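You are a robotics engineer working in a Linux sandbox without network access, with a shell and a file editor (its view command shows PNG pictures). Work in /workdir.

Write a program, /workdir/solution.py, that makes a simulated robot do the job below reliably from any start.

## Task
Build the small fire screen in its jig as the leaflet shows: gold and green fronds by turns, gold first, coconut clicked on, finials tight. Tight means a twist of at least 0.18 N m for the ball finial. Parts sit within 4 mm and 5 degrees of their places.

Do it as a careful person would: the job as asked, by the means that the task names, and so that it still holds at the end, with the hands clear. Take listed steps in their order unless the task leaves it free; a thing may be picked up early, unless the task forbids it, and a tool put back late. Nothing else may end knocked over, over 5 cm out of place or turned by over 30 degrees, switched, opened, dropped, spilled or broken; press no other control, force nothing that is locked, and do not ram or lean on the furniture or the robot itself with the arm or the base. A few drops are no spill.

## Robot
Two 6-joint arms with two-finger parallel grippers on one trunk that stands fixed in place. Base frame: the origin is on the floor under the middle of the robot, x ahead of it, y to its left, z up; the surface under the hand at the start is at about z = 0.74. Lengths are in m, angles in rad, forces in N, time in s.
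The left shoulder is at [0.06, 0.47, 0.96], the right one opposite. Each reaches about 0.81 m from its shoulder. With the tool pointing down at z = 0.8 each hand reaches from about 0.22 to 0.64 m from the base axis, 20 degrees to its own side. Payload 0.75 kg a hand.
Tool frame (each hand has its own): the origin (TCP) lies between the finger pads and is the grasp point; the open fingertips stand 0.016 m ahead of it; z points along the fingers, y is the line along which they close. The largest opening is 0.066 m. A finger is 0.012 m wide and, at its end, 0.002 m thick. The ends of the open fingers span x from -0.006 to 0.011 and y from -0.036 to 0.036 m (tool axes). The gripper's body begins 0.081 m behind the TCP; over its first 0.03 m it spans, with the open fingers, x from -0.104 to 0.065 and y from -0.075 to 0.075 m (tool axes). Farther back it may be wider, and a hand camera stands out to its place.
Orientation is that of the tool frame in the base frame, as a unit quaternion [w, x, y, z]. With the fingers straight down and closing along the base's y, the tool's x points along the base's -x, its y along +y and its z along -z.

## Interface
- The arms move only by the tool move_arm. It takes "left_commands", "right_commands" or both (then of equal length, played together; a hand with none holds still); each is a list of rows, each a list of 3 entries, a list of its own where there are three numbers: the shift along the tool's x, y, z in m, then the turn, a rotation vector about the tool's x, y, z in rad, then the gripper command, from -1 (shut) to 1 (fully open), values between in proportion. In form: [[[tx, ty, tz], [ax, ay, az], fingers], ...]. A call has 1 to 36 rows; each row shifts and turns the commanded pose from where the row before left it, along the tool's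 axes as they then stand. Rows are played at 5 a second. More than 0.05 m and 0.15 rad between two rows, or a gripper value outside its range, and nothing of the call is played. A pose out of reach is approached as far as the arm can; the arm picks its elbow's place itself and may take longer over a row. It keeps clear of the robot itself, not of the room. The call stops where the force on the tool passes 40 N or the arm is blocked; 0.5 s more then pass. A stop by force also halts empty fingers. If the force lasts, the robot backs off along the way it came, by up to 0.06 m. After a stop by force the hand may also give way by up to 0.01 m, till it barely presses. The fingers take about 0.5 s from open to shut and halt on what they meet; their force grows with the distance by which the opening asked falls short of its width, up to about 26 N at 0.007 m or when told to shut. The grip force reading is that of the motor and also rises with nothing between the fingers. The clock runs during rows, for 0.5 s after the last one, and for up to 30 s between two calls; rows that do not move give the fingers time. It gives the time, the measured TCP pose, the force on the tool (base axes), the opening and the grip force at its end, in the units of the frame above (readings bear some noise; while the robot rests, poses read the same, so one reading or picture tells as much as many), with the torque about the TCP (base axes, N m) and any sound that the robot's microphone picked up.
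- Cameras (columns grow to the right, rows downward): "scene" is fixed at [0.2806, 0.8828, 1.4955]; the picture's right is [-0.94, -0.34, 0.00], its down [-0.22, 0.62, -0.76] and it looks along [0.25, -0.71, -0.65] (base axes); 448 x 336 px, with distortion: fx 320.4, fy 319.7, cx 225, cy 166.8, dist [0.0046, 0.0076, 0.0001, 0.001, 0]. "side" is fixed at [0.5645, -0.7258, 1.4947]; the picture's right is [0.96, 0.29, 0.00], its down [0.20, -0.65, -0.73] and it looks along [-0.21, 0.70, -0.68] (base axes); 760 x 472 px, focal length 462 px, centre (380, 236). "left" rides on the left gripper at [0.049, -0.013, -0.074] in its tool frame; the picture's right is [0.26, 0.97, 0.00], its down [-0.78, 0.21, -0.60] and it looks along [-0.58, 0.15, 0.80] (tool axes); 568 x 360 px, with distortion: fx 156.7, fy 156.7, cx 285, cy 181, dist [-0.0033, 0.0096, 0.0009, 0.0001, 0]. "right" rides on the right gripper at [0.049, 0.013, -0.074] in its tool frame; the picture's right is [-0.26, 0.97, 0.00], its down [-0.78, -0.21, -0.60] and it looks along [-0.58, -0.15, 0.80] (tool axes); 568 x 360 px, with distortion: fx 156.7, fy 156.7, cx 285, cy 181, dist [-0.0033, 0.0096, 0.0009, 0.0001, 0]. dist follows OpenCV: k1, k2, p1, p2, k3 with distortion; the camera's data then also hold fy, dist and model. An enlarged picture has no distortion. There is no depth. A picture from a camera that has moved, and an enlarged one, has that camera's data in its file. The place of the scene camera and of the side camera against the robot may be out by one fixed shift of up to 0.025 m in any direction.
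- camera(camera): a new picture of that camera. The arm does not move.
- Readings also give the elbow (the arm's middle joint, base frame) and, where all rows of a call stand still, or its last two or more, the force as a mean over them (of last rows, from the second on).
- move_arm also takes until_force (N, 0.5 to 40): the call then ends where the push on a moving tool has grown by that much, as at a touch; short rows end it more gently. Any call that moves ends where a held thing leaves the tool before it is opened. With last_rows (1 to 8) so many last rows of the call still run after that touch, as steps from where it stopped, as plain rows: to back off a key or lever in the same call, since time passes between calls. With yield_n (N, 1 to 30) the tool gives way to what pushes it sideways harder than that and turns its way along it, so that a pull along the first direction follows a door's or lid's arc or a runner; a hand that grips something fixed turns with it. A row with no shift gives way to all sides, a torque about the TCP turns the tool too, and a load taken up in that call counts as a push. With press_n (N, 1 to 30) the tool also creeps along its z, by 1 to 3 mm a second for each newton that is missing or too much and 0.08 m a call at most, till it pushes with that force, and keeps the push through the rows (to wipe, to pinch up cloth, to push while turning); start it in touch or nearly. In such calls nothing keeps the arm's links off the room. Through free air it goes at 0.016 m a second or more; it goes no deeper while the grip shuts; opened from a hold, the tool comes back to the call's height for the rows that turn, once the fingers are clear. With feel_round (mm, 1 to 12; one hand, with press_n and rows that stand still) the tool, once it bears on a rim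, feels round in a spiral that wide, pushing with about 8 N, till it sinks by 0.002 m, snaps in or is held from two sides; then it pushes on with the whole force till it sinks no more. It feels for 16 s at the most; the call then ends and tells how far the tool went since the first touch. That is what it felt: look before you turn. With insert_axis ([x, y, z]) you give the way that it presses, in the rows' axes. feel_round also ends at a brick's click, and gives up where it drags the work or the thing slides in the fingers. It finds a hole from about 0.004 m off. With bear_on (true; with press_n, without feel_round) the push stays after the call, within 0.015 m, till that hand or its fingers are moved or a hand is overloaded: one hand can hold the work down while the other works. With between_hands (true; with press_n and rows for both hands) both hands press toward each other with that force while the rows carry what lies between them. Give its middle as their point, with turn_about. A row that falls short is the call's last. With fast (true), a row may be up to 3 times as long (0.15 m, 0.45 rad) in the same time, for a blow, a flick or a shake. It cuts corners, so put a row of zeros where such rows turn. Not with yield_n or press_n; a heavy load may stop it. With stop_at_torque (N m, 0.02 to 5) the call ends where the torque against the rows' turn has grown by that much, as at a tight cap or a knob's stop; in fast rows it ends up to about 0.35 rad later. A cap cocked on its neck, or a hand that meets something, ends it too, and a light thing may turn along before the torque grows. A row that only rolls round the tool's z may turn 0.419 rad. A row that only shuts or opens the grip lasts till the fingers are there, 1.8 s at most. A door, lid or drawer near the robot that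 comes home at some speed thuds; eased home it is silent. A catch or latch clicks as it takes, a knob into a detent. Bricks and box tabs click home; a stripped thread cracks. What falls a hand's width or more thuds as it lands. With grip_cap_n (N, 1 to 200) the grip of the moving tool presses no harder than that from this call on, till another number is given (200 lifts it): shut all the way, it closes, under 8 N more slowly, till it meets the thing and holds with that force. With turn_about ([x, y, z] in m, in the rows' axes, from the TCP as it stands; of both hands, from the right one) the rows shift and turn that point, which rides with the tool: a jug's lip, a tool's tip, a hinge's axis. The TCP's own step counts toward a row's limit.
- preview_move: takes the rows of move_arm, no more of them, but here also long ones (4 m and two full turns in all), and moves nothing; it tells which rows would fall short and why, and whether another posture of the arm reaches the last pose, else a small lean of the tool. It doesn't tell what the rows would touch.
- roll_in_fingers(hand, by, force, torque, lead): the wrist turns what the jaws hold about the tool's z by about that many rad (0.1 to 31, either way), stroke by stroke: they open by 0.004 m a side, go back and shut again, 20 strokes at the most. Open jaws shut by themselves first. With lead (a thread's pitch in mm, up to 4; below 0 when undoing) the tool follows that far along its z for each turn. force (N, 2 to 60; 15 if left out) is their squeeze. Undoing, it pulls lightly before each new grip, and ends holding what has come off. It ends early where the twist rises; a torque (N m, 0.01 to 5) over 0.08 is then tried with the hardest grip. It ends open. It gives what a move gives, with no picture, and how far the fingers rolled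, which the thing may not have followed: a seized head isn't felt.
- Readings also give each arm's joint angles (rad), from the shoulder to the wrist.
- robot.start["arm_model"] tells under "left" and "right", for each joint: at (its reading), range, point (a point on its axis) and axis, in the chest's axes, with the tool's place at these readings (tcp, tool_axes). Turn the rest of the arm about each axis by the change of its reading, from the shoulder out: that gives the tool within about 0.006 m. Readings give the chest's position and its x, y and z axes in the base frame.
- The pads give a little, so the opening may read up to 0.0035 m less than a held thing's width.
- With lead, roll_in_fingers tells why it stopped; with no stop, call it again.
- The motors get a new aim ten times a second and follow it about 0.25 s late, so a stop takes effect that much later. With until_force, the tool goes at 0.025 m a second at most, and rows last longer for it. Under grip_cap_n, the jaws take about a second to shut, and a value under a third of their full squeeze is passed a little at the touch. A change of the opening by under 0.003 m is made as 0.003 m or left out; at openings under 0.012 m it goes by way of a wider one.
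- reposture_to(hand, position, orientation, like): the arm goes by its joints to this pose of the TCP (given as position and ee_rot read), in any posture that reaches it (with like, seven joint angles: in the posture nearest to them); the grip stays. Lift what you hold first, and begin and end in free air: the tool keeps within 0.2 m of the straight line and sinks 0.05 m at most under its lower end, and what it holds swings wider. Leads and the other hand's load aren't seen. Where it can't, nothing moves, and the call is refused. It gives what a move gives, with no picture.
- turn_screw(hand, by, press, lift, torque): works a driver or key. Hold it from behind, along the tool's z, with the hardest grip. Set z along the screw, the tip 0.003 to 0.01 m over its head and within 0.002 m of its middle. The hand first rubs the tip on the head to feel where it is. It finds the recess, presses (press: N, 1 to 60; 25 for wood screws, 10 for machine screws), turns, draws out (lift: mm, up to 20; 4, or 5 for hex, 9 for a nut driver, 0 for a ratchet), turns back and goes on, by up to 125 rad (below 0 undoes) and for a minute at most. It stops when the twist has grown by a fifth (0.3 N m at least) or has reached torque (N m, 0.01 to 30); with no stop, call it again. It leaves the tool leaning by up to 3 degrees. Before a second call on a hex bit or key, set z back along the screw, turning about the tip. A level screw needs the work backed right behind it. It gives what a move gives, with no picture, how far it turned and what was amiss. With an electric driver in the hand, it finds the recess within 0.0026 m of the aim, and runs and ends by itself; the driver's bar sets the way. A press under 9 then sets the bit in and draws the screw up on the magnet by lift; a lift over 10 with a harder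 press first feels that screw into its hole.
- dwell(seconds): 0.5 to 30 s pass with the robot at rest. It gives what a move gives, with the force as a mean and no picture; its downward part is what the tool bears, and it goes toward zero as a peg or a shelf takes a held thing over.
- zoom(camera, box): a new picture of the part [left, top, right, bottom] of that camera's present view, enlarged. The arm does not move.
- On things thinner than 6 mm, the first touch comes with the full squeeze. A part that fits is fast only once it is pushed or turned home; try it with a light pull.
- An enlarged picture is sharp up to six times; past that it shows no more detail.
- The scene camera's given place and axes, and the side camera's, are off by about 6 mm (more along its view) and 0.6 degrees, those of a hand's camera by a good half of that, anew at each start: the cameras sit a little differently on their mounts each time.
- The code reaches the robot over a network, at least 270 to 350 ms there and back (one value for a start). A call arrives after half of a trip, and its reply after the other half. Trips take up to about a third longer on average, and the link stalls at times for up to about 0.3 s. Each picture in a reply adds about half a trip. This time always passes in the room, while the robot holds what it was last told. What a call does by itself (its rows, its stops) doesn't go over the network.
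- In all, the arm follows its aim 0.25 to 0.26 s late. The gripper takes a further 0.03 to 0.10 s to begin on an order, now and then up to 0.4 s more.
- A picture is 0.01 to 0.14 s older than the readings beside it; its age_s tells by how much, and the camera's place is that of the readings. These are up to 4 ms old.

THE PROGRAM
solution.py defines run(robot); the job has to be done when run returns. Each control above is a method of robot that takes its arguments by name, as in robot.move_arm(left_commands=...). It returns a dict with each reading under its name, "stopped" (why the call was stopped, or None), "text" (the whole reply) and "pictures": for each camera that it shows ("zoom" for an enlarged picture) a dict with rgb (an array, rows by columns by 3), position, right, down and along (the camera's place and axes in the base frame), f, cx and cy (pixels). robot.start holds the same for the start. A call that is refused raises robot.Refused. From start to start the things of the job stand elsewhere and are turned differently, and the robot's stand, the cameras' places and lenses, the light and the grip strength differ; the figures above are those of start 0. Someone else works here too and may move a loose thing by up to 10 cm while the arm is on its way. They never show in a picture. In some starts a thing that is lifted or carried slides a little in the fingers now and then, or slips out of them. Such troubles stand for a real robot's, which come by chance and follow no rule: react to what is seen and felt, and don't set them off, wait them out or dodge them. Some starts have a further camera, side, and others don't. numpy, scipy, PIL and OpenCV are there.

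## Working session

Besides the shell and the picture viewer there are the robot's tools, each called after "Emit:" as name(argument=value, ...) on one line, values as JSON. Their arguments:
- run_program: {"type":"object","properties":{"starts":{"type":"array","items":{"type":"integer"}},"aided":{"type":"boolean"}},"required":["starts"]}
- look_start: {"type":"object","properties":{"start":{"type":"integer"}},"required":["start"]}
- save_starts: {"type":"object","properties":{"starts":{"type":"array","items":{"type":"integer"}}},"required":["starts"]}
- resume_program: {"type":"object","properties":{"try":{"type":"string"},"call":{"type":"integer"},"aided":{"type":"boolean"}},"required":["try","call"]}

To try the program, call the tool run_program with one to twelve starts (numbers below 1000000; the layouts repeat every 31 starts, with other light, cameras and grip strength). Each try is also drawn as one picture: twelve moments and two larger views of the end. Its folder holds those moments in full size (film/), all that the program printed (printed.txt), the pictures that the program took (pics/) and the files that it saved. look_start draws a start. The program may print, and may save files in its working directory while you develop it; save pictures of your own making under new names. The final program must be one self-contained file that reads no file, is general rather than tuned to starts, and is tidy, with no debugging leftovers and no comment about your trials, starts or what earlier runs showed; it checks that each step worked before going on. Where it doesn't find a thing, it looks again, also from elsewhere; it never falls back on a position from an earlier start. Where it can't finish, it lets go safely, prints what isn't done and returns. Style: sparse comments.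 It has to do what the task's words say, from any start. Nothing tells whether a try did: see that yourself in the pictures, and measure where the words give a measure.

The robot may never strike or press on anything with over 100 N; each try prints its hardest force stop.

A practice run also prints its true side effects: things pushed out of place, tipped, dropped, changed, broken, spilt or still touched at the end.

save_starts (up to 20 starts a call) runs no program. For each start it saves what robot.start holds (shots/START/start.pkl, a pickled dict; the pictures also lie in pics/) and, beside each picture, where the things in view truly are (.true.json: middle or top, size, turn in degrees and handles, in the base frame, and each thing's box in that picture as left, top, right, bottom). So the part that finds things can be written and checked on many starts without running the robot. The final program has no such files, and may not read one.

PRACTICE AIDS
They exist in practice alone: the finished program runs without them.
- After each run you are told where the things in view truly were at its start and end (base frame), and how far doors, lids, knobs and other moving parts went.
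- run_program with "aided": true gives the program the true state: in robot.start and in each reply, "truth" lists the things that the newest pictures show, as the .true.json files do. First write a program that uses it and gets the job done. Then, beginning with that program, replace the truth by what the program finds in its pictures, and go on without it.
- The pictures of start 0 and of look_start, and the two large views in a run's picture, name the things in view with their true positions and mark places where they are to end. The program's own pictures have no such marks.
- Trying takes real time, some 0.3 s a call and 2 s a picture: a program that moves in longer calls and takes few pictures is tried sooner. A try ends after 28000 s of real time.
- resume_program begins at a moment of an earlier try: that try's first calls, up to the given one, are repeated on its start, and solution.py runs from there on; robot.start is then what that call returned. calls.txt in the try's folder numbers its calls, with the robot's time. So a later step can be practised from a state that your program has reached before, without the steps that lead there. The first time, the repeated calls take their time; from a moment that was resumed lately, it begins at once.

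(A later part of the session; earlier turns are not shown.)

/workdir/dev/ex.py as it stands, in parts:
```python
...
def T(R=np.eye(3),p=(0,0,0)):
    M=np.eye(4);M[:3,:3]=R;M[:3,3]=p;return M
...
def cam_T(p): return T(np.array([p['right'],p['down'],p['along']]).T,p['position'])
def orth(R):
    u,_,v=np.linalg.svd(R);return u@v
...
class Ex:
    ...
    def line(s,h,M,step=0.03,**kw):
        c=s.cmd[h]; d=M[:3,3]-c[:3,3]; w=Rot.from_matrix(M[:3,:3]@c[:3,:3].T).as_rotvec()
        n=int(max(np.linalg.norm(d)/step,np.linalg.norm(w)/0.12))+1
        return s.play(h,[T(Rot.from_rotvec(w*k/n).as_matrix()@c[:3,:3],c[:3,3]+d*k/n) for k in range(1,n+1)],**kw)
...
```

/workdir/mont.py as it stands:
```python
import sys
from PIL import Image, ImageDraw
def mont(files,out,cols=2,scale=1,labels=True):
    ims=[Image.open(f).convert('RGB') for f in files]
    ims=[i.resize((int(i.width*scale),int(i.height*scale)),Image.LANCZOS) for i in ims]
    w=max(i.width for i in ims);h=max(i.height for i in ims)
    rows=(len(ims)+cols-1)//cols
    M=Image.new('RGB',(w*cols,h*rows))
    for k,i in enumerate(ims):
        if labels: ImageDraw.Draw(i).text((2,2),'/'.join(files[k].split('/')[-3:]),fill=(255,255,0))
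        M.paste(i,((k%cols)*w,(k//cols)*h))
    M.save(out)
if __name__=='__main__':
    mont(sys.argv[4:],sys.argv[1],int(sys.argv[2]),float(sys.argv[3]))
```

View /workdir/v/a.png

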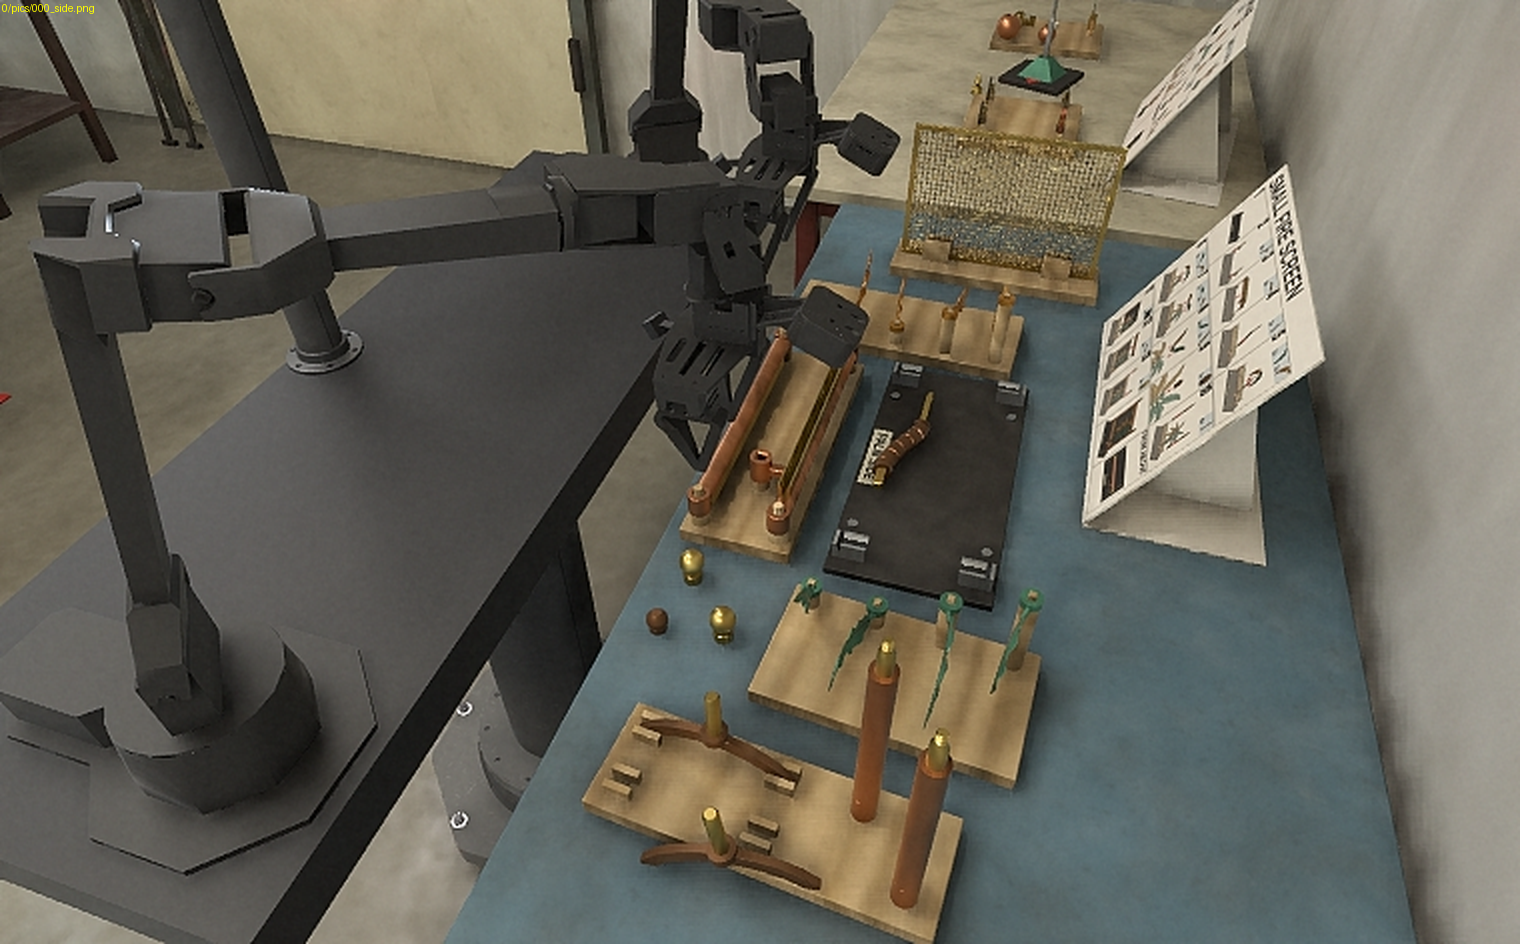

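View /workdir/v/b.png

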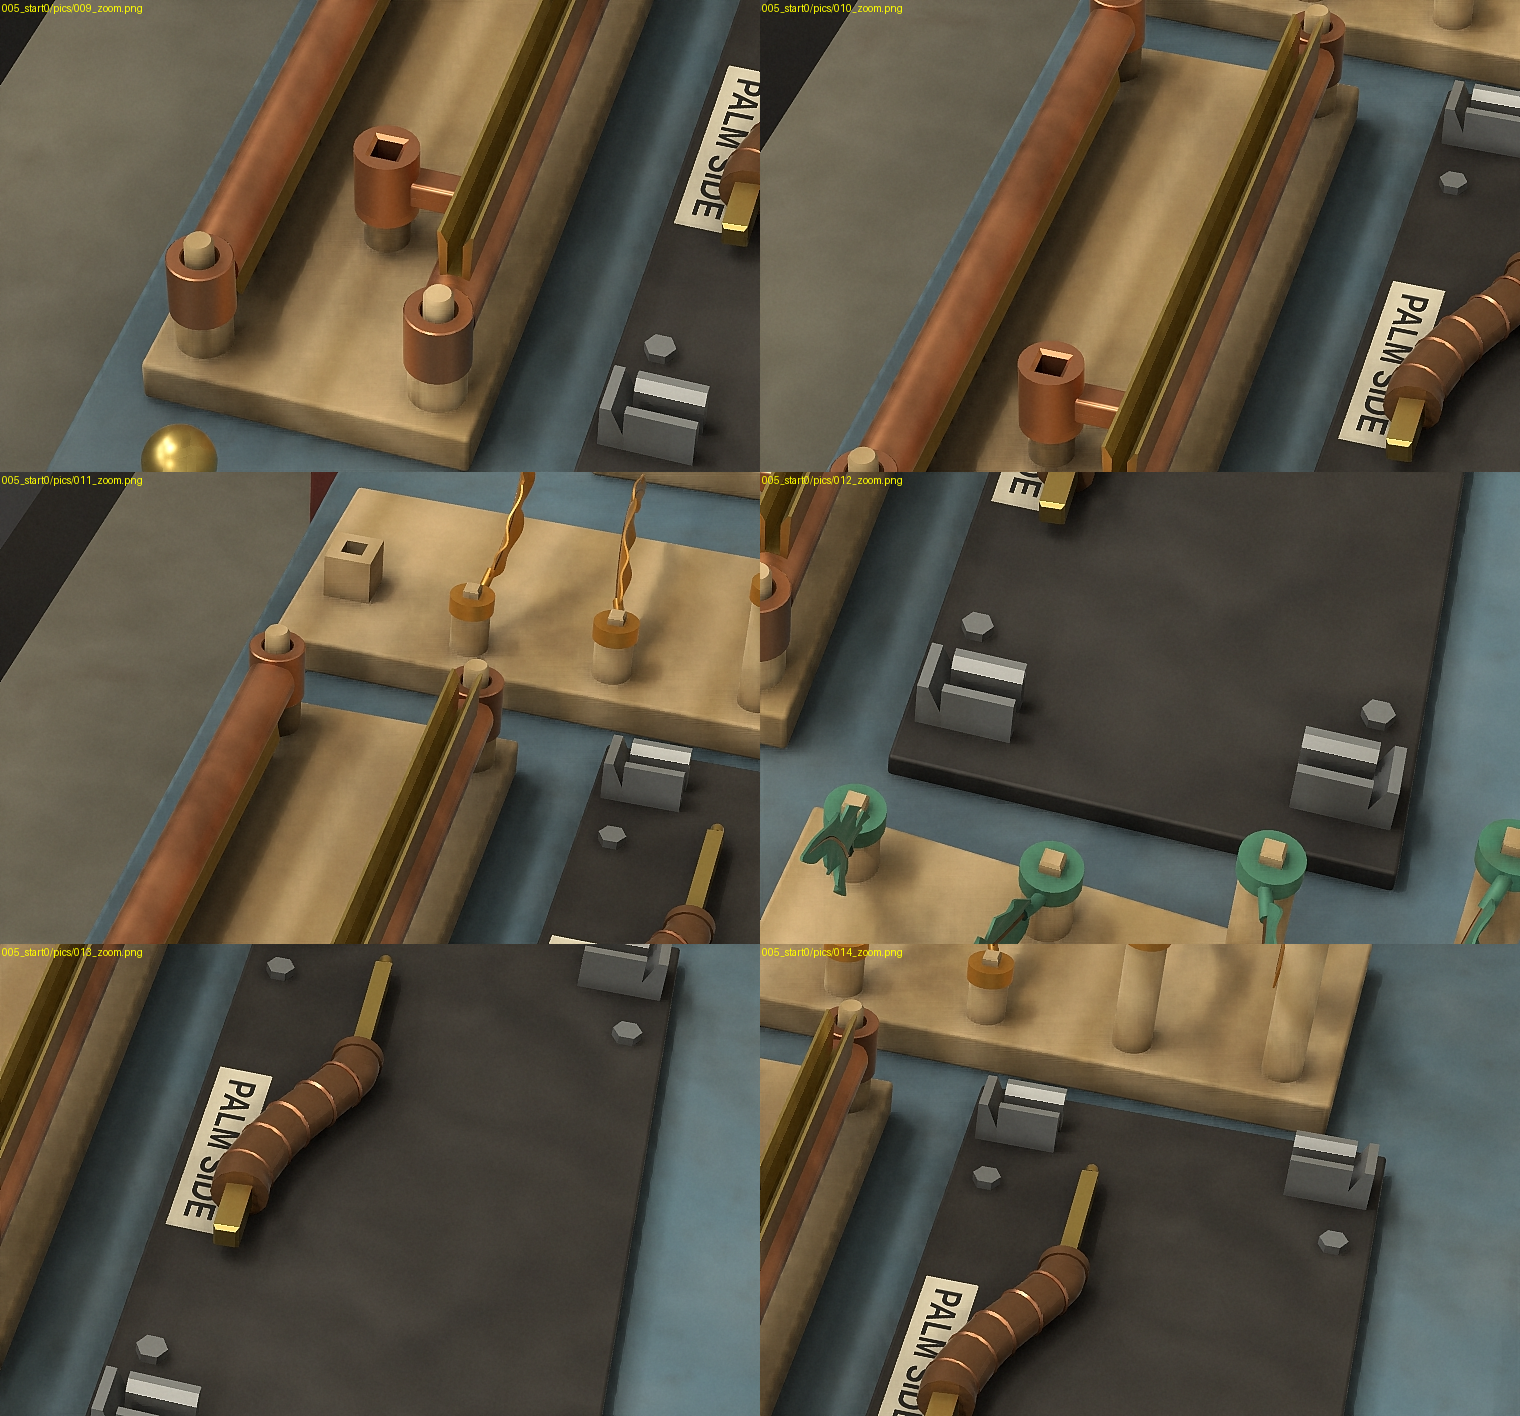

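```bash
cd /workdir; sed -i 's/if r.get(.pictures.) and name!=.start.: s.n+=1/if name!="start": s.n+=1/' dev/ex.py; P=runs/005_start0/pics; python3 mont.py v/a.png 2 1 $P/0{15,19,21,22,25}_zoom.png runs/005_start13/pics/019_zoom.png; grep pic runs/005_start3/log.txt | cut -d' ' -f4- | tr '\n' ';'; ls runs/005_start3/pics/*png | xargs -n1 basename | tr '\n' ' '; python3 mont.py v/b.png 2 1 $(ls runs/005_start3/pics/*zoom.png | sed -n '1,4p;10p;12p')
```

```text
side 1.6 grip 1 0;side 4 grip 1 0;side 1.6 grip 1 1.57;side 4 grip 1 1.57;side 1.6 grip 1 -1.57;side 4 grip 1 -1.57;side 1.6 grip 1 2.9;side 4 grip 1 2.9;side 1.6 grip -1 0;side 4 grip -1 0;side 1.6 grip -1 1.57;side 4 grip -1 1.57;side 1.6 grip -1 -1.57;side 4 grip -1 -1.57;side 1.6 grip -1 2.9;side 4 grip -1 2.9;right g1;right 3 g1;right g0.5;right 3 g0.5;right g0;right 3 g0;right g-0.5;right 3 g-0.5;right g-1;right 3 g-1;000_left.png 000_right.png 000_scene.png 000_side.png 006_zoom.png 007_zoom.png 009_zoom.png 010_zoom.png 013_zoom.png 014_zoom.png 017_zoom.png 018_zoom.png 022_zoom.png 023_zoom.png 025_zoom.png 026_zoom.png 029_zoom.png 030_zoom.png 033_zoom.png 034_zoom.png 038_right.png 039_zoom.png 041_right.png 042_zoom.png 044_right.png 046_zoom.png 048_right.png 049_zoom.png 051_right.png 052_zoom.png 
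```

View /workdir/v/a.png

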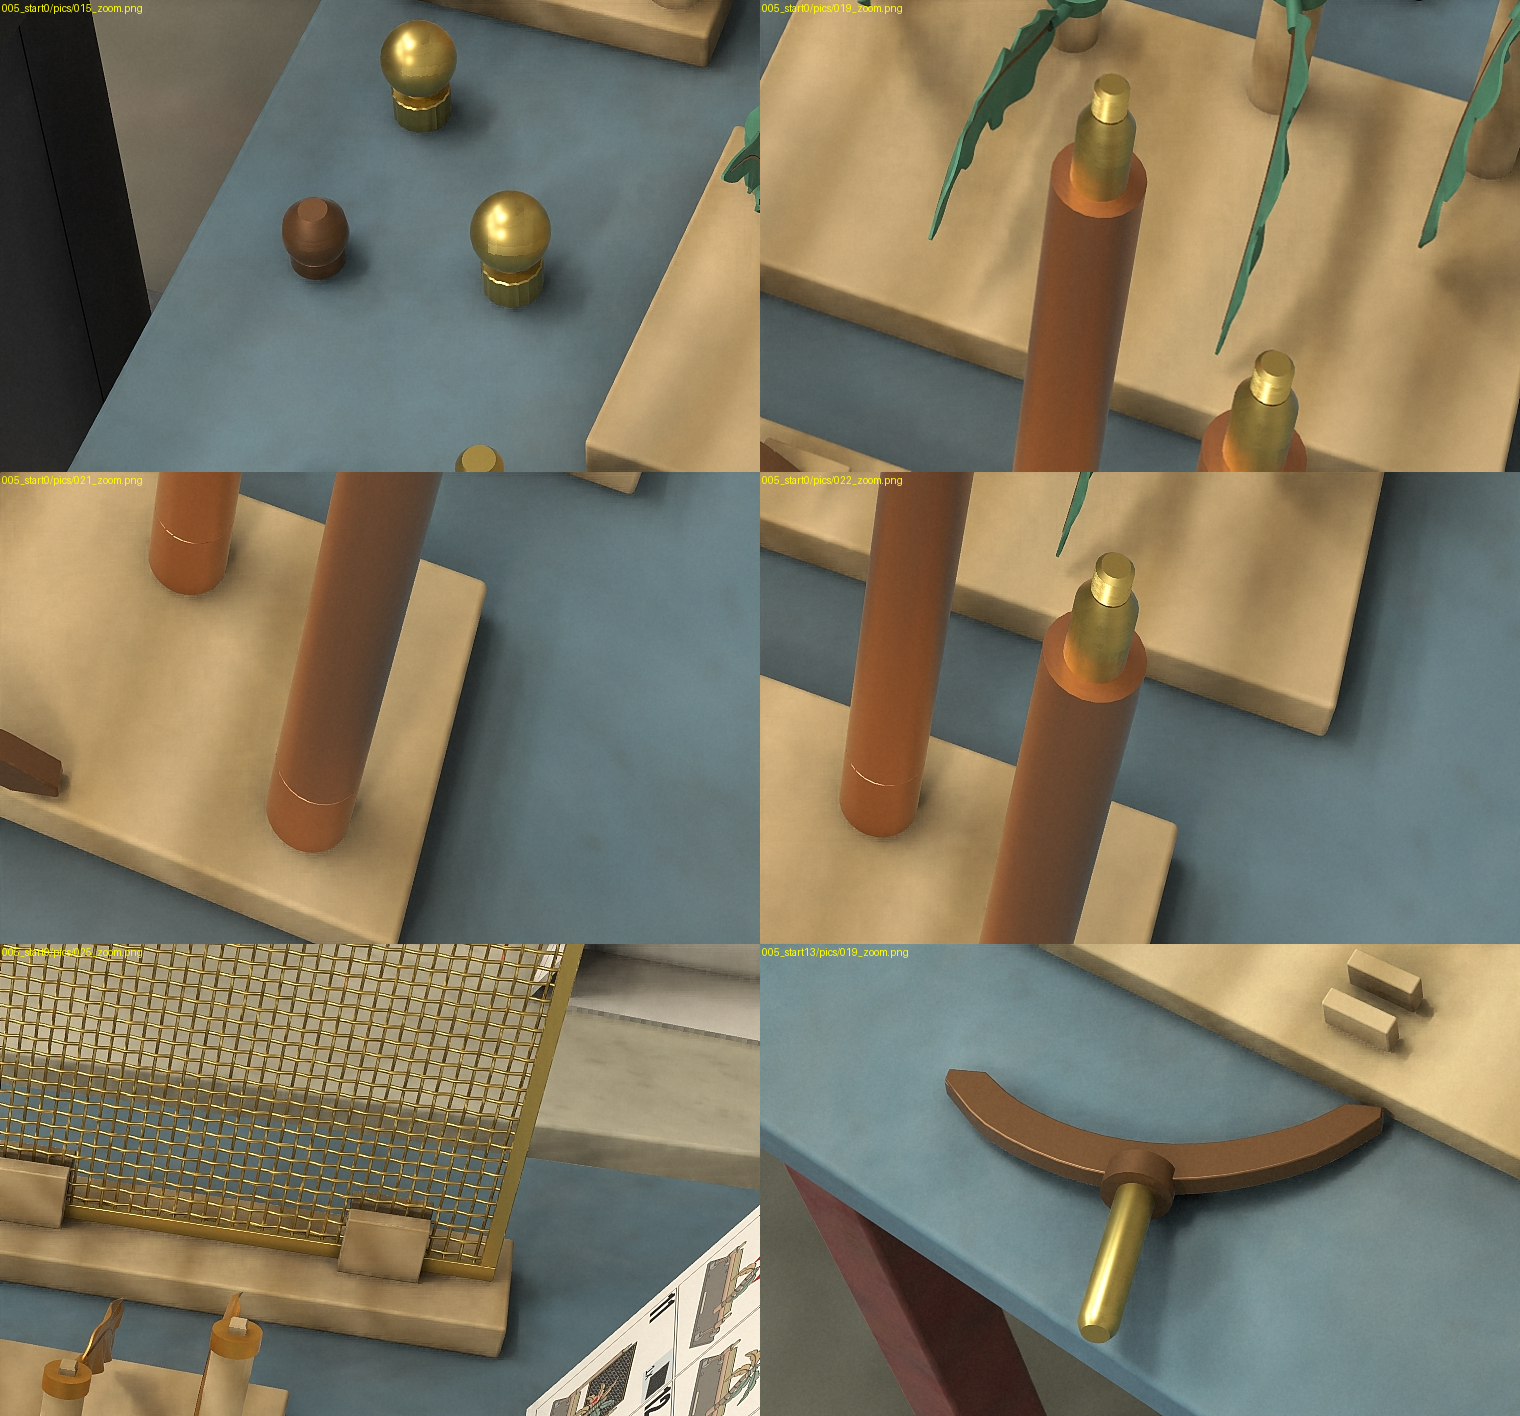

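View /workdir/v/b.png

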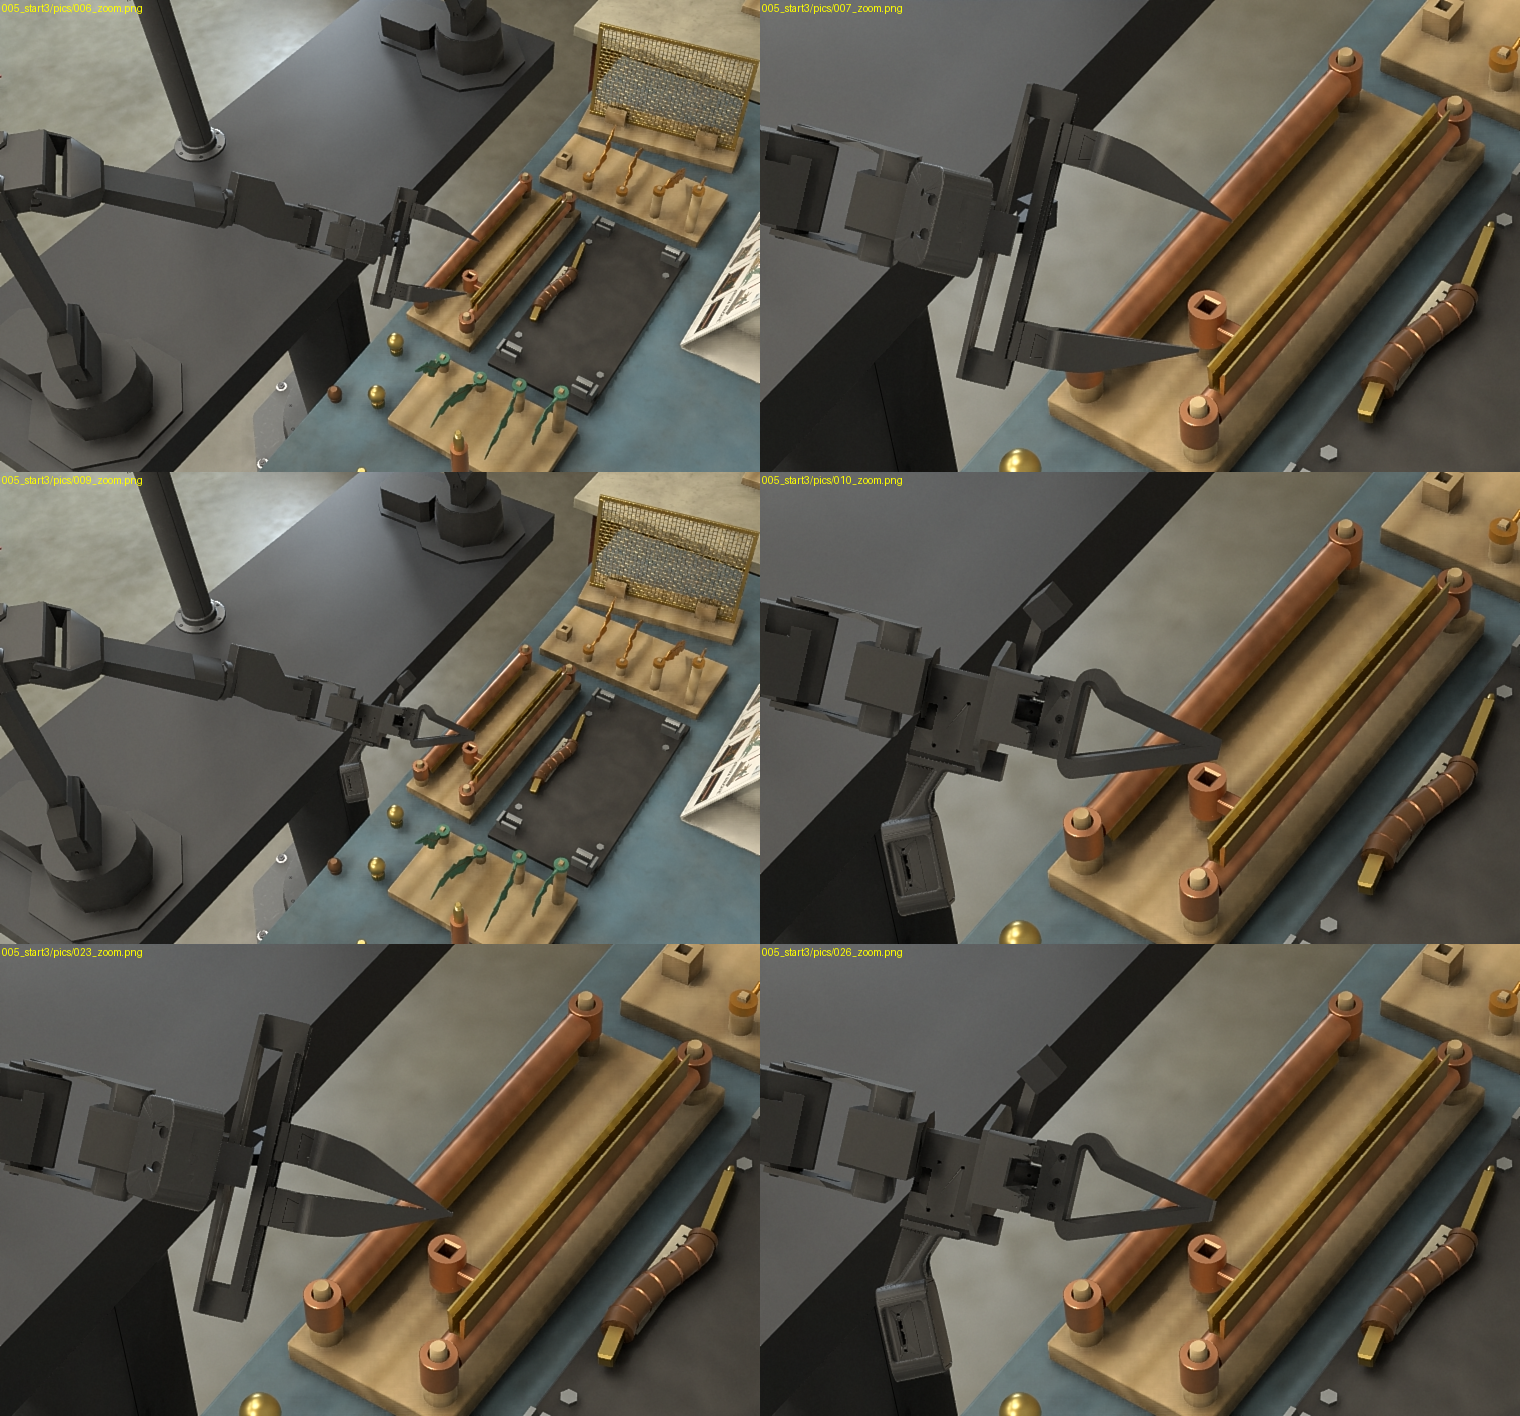

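```bash
cd /workdir/dev; cat > ms.py <<'E'
from ex import *
from scipy.optimize import least_squares
import cv2,glob
def lp(run,n):
    f=glob.glob(f'/workdir/runs/{run}/pics/{n:03d}_*.png')[0]
    p=json.load(open(f[:-4]+'.json')); p['rgb']=cv2.imread(f)[:,:,::-1]; return p
def proj(p,C,X):
    v=(np.asarray(X)-C[:3,3])@C[:3,:3]; return np.array([p['cx'],p['cy']])+p['f']*v[...,:2]/v[...,2:]
def fixcam(run,pts):
    P={n:lp(run,n) for n,_,_ in pts}; C0=cam_T(P[pts[0][0]]); C0[:3,:3]=orth(C0[:3,:3])
    mk=lambda x:T(Rot.from_rotvec(x[3:]).as_matrix()@C0[:3,:3],C0[:3,3]+x[:3])
    r=least_squares(lambda x:np.r_[np.concatenate([proj(P[n],mk(x),X)-u for n,X,u in pts]),x[:3]/.015,x[3:]/.01],np.zeros(6))
    print('cam',r.x.round(4),r.fun[:-6].round(1)); return mk(r.x)
def back(p,C,u,val,ax=2):
    d=C[:3,:3]@[(u[0]-p['cx'])/p['f'],(u[1]-p['cy'])/p['f'],1]; return C[:3,3]+d*(val-C[ax,3])/d[ax]
def rect(p,C,o,ex_,ey,w,h,res,grid=0.01):
    a=np.arange(w[0],w[1],res); b=np.arange(h[1],h[0],-res)
    X=np.array(o)+a[None,:,None]*np.array(ex_)+b[:,None,None]*np.array(ey)
    u=proj(p,C,X).astype(np.float32)-0.5
    im=cv2.remap(np.ascontiguousarray(p['rgb'][:,:,::-1]),u[...,0],u[...,1],cv2.INTER_CUBIC); o2=im.copy()
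    for g in np.arange(-60,60)*grid:
        x=int(round((g-w[0])/res)); y=int(round((h[1]-g)/res))
        cv2.line(o2,(x,0),(x,9999),(255,255,255),1); cv2.line(o2,(0,y),(9999,y),(255,255,255),1)
    im=cv2.addWeighted(im,.75,o2,.25,0)
    for g in np.arange(-60,60)*grid:
        x=int(round((g-w[0])/res)); y=int(round((h[1]-g)/res))
        cv2.putText(im,str(int(round(g*1000))),(x+1,10),0,.35,(0,255,255)); cv2.putText(im,str(int(round(g*1000))),(0,y-1),0,.35,(0,255,255))
    return im
def tile(ims,cols):
    H=max(i.shape[0] for i in ims);W=max(i.shape[1] for i in ims); R=(len(ims)+cols-1)//cols
    M=np.zeros((R*H,cols*W,3),np.uint8)
    for k,i in enumerate(ims): M[k//cols*H:k//cols*H+i.shape[0],k%cols*W:k%cols*W+i.shape[1]]=i
    return M
if __name__=='__main__':
    R='005_start0'
    C=fixcam(R,[(9,(.3,-.06,.8),(200,255)),(9,(.39,-.06,.8),(438,309)),(11,(.3,.26,.8),(277,173)),(11,(.39,.26,.8),(476,208)),(19,(.548,-.339,.993),(352,84)),(19,(.594,-.397,.993),(513,363)),(21,(.548,-.339,.758),(189,88)),(21,(.594,-.397,.758),(308,345))])
    def b(nm,n,z,*us): print(nm,[back(lp(R,n),C,u,z)[:2].round(4).tolist() for u in us])
    b('railrack',9,.758,(143,358),(468,436)); b('railrack',10,.758,(598,86)); b('socket',9,.803,(386,147)); b('sockpost',9,.758,(387,234))
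    b('jig',12,.75,(128,282),(632,401)); b('jig',14,.75,(626,214)); b('bolts',12,.754,(217,150),(618,239)); b('bolts',14,.754,(226,230),(573,295))
    b('label',13,.75,(217,123),(273,132),(165,280))
    b('pocket bottom',12,.75,(155,249),(251,270),(530,335),(630,357))
    b('goldrack',11,.758,(358,16));b('goldrack',14,.758,(572,160)); b('holder bottom',11,.758,(324,123),(370,131))
    b('goldposts',11,.758,(469,171),(612,199)); b('goldposts',14,.758,(373,95),(522,125))
    b('greenrack',15,.758,(737,127),(585,440));b('greenrack',22,.758,(572,238))
    b('footrack',21,.758,(486,110));
    ims=[]
    for n in (35,36,37,38,39):
        ims.append(rect(lp(R,n),C,(0,0,.758),(0,-1,0),(1,0,0),(-.68,.5),(.24,.95),.0008,.05).astype(float))
    M=np.max(ims,0).astype(np.uint8); cv2.imwrite('../v/a.png',M)
E
python3 ms.py; cd ..;  python3 mont.py v/b.png 3 0.7 runs/005_start6/pics/0{26,27,28,29,30,31,32,33,34}_zoom.png
```

```text
cam [ 0.0192  0.0056 -0.0061  0.0029  0.0072  0.0103] [-0.6  1.3  1.3  0.1  0.3 -0.3  0.3 -0.7 -2.3 -0.1  2.5 -0.1 -2.7  2.6
  1.  -2.6]
railrack [[0.2817, -0.0764], [0.4064, -0.0778]]
railrack [[0.4067, 0.2788]]
socket [[0.3472, 0.0129]]
sockpost [[0.3472, 0.0133]]
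jig [[0.4446, -0.0786], [0.6221, -0.0795]]
jig [[0.6233, 0.2979]]
bolts [[0.4602, -0.0093], [0.6077, -0.0099]]
bolts [[0.4598, 0.23], [0.6074, 0.2295]]
label [[0.4481, 0.1596], [0.4714, 0.1608], [0.4493, 0.0603]]
pocket bottom [[0.4498, -0.0604], [0.485, -0.06], [0.5845, -0.0606], [0.619, -0.0602]]
goldrack [[0.2817, 0.4658]]
goldrack [[0.5963, 0.3195]]
holder bottom [[0.2921, 0.3667], [0.3149, 0.3665]]
goldposts [[0.368, 0.3475], [0.4364, 0.3447]]
goldposts [[0.5043, 0.3429], [0.5719, 0.3395]]
greenrack [[0.4287, -0.117], [0.4184, -0.2533]]
greenrack [[0.6655, -0.2721]]
footrack [[0.6285, -0.3196]]Traceback (most recent call last):
  File "/workdir/dev/ms.py", line 48, in <module>
    ims.append(rect(lp(R,n),C,(0,0,.758),(0,-1,0),(1,0,0),(-.68,.5),(.24,.95),.0008,.05).astype(float))
                    ~~^^^^^
  File "/workdir/dev/ms.py", line 5, in lp
    f=glob.glob(f'/workdir/runs/{run}/pics/{n:03d}_*.png')[0]
      ~~~~~~~~~~~~~~~~~~~~~~~~~~~~~~~~~~~~~~~~~~~~~~~~~~~~^^^
IndexError: list index out of range
Traceback (most recent call last):
  File "/workdir/mont.py", line 14, in <module>
    mont(sys.argv[4:],sys.argv[1],int(sys.argv[2]),float(sys.argv[3]))
    ~~~~^^^^^^^^^^^^^^^^^^^^^^^^^^^^^^^^^^^^^^^^^^^^^^^^^^^^^^^^^^^^^^
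  File "/workdir/mont.py", line 4, in mont
    ims=[Image.open(f).convert('RGB') for f in files]
         ~~~~~~~~~~^^^
FileNotFoundError: [Errno 2] No such file or directory: 'runs/005_start6/pics/033_zoom.png'
```

View /workdir/v/a.png

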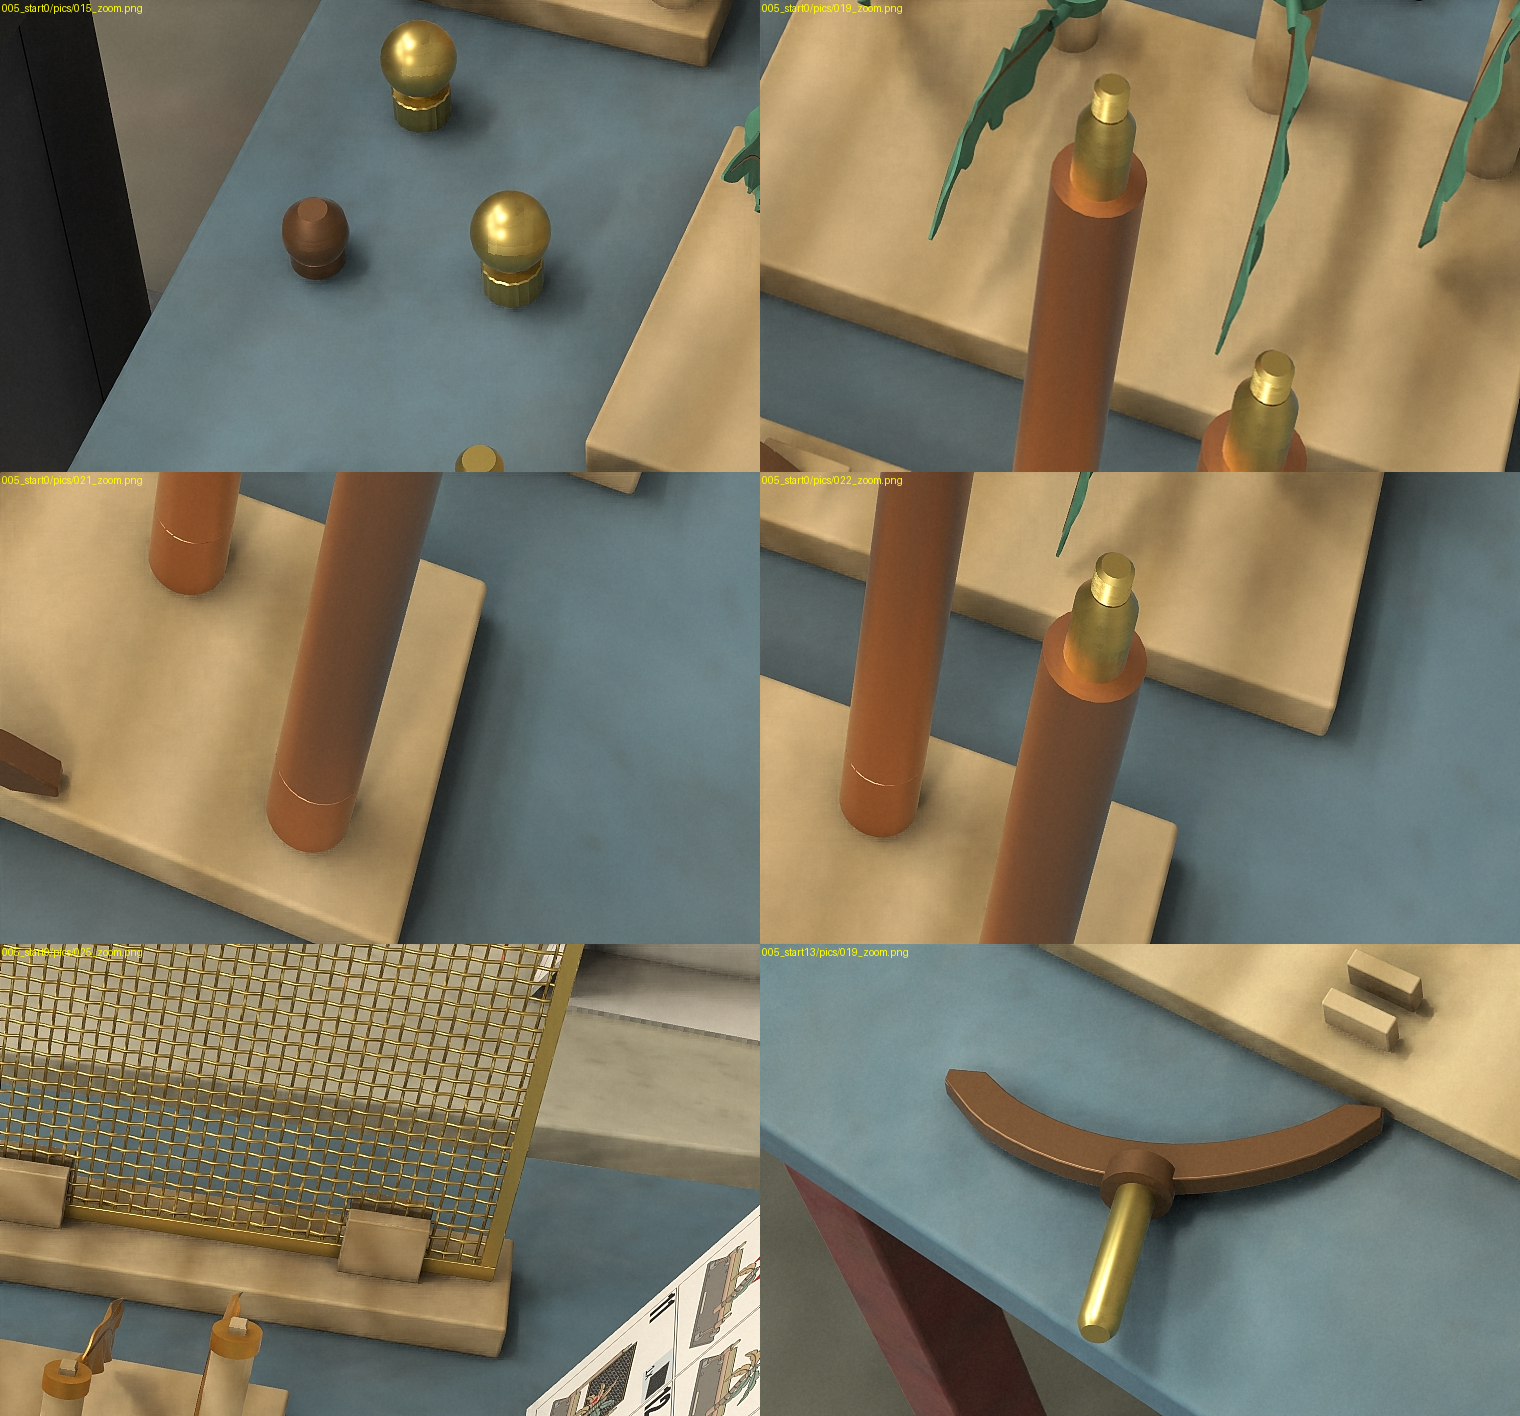

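View /workdir/v/b.png

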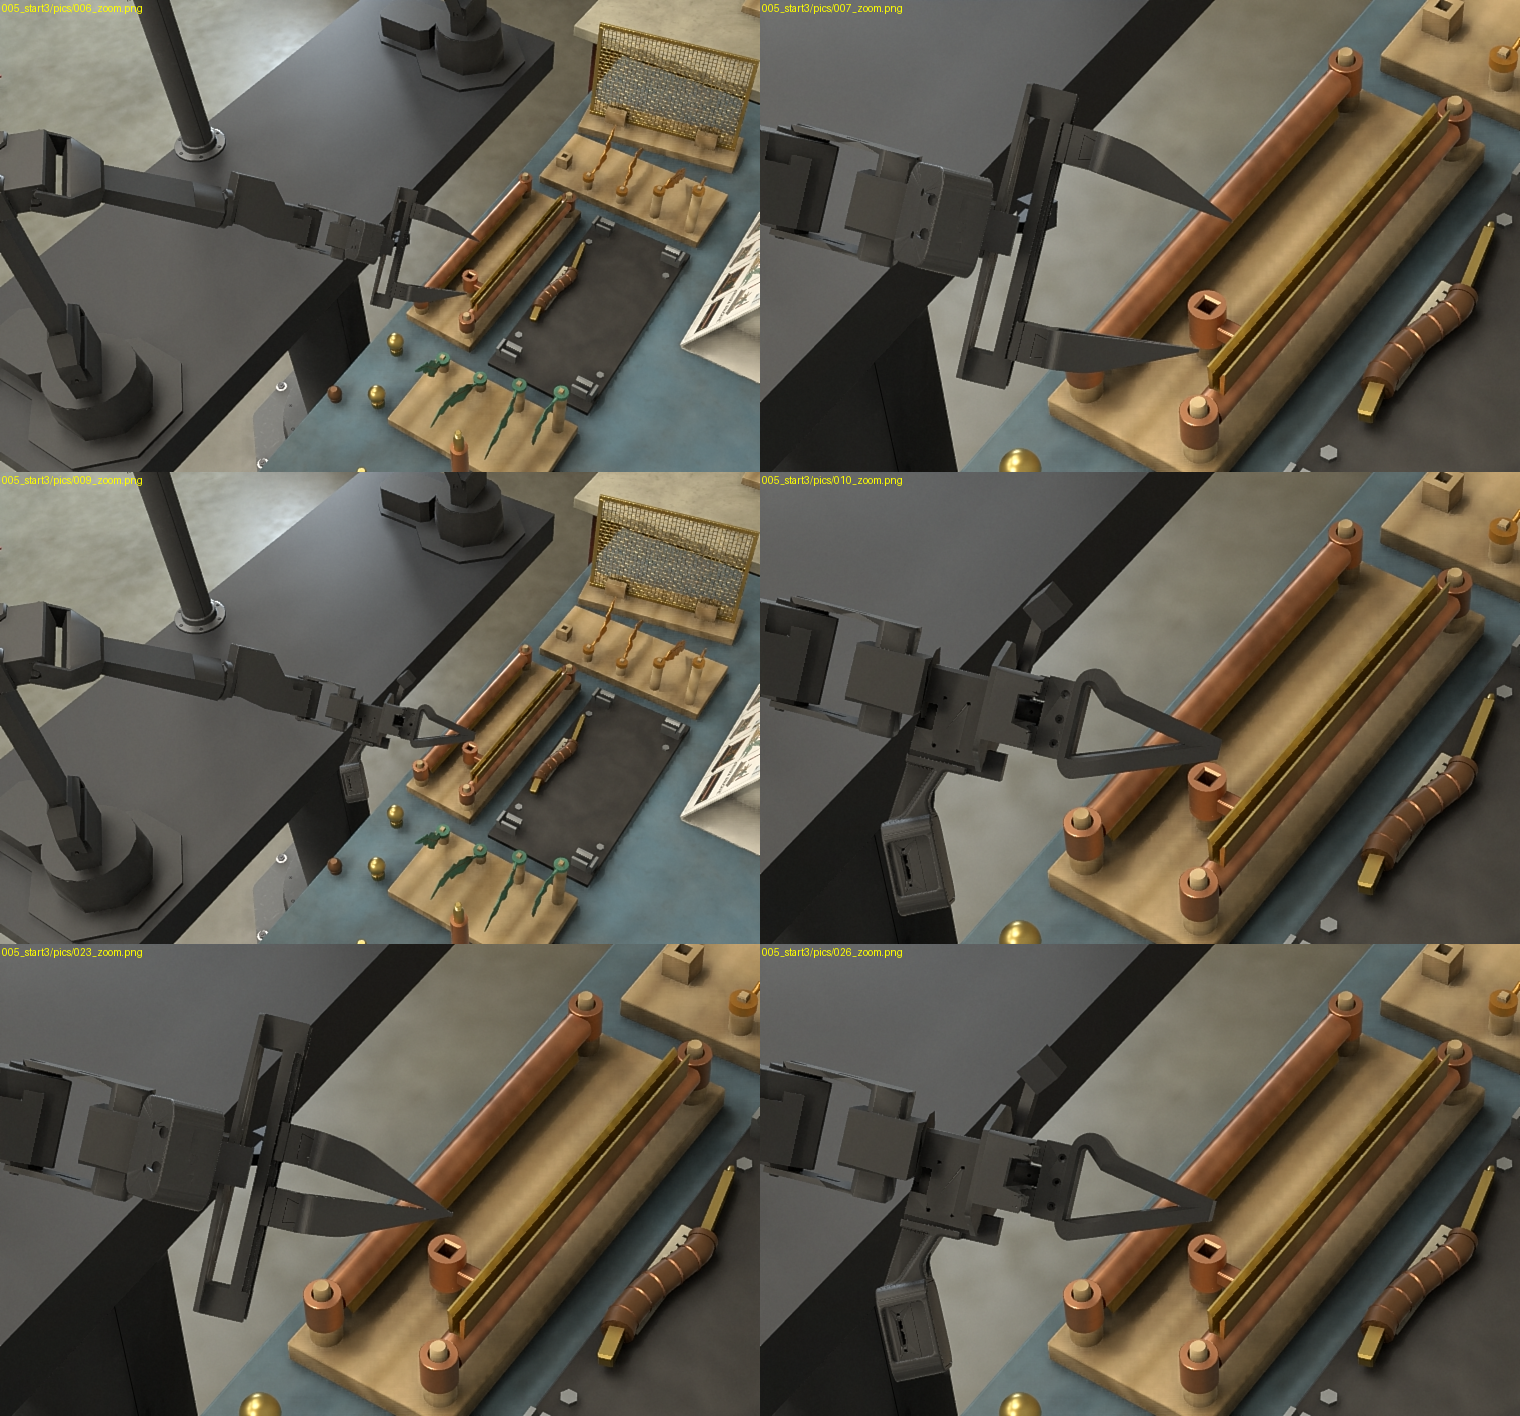

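```bash
cd /workdir; rm v/*.png; for s in 0 6 12 13 1; do ls runs/005_start$s/pics/*png | xargs -n1 basename | cut -c1-5| tr '\n' ' '; echo; done; ls runs/005_start1/pics | grep -v -E 'png|json'| head; ls runs/005_start1; df -h /workdir | tail -1; du -sh runs
```

```text
000_l 000_r 000_s 000_s 007_s 008_s 009_z 010_z 011_z 012_z 013_z 014_z 015_z 016_z 017_z 019_z 020_z 021_z 022_z 023_z 024_z 025_z 026_z 027_z 029_z 030_z 031_z 032_z 033_z 034_z 035_z 036_z 037_z 039_z 040_z 041_z 042_z 043_z 044_z 045_z 046_z 047_z 
000_l 000_r 000_s 000_s 006_s 007_s 008_z 009_z 010_z 011_z 012_z 013_z 014_z 015_z 016_z 017_z 018_z 019_z 021_z 022_z 023_z 024_z 025_z 026_z 027_z 028_z 029_z 030_z 031_z 032_z 034_z 035_z 036_z 037_z 038_z 039_z 040_z 041_z 042_z 043_z 044_z 045_z 
000_l 000_r 000_s 000_s 007_s 008_s 009_z 010_z 011_z 012_z 013_z 014_z 015_z 016_z 017_z 019_z 020_z 021_z 022_z 023_z 024_z 025_z 026_z 027_z 029_z 030_z 031_z 032_z 033_z 034_z 035_z 036_z 037_z 039_z 040_z 041_z 042_z 043_z 044_z 045_z 046_z 047_z 
000_l 000_r 000_s 000_s 006_s 007_s 008_z 009_z 010_z 011_z 012_z 013_z 014_z 015_z 016_z 017_z 019_z 020_z 021_z 022_z 023_z 024_z 025_z 026_z 027_z 028_z 030_z 031_z 032_z 033_z 034_z 035_z 036_z 037_z 038_z 039_z 041_z 042_z 043_z 044_z 045_z 046_z 
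000_l 000_r 000_s 000_s 006_s 007_z 009_z 010_z 011_s 012_z 013_z 014_z 020_l 024_l 027_l 031_l 034_l 038_l 041_l 045_l 049_l 052_l 056_l 060_l 064_l 067_l 071_l 074_l 078_l 082_l 086_l 089_l 093_l 096_l 100_l 103_l 107_l 110_l 114_l 118_l 121_l 125_l 128_l 132_l 135_l 139_l 142_l 146_l 149_l 153_l 156_l 160_l 163_l 167_l 170_l 173_l 177_l 
calls.pkl
calls.txt
film
film.png
log.txt
pics
printed.txt
solution.py
/dev/vda        252G  1.7G   80G   3% /
194M	runs
```

```bash
cd /workdir/dev; sed -i 's/for n in (35,36,37,38,39):/for n in (37,39,40,41,42):/' ms.py; python3 ms.py >/dev/null; cd ..;  python3 mont.py v/b.png 3 0.7 runs/005_start6/pics/0{22,25,26,27,29,30,31,34,35}_zoom.png
```

```text
(no output)
```

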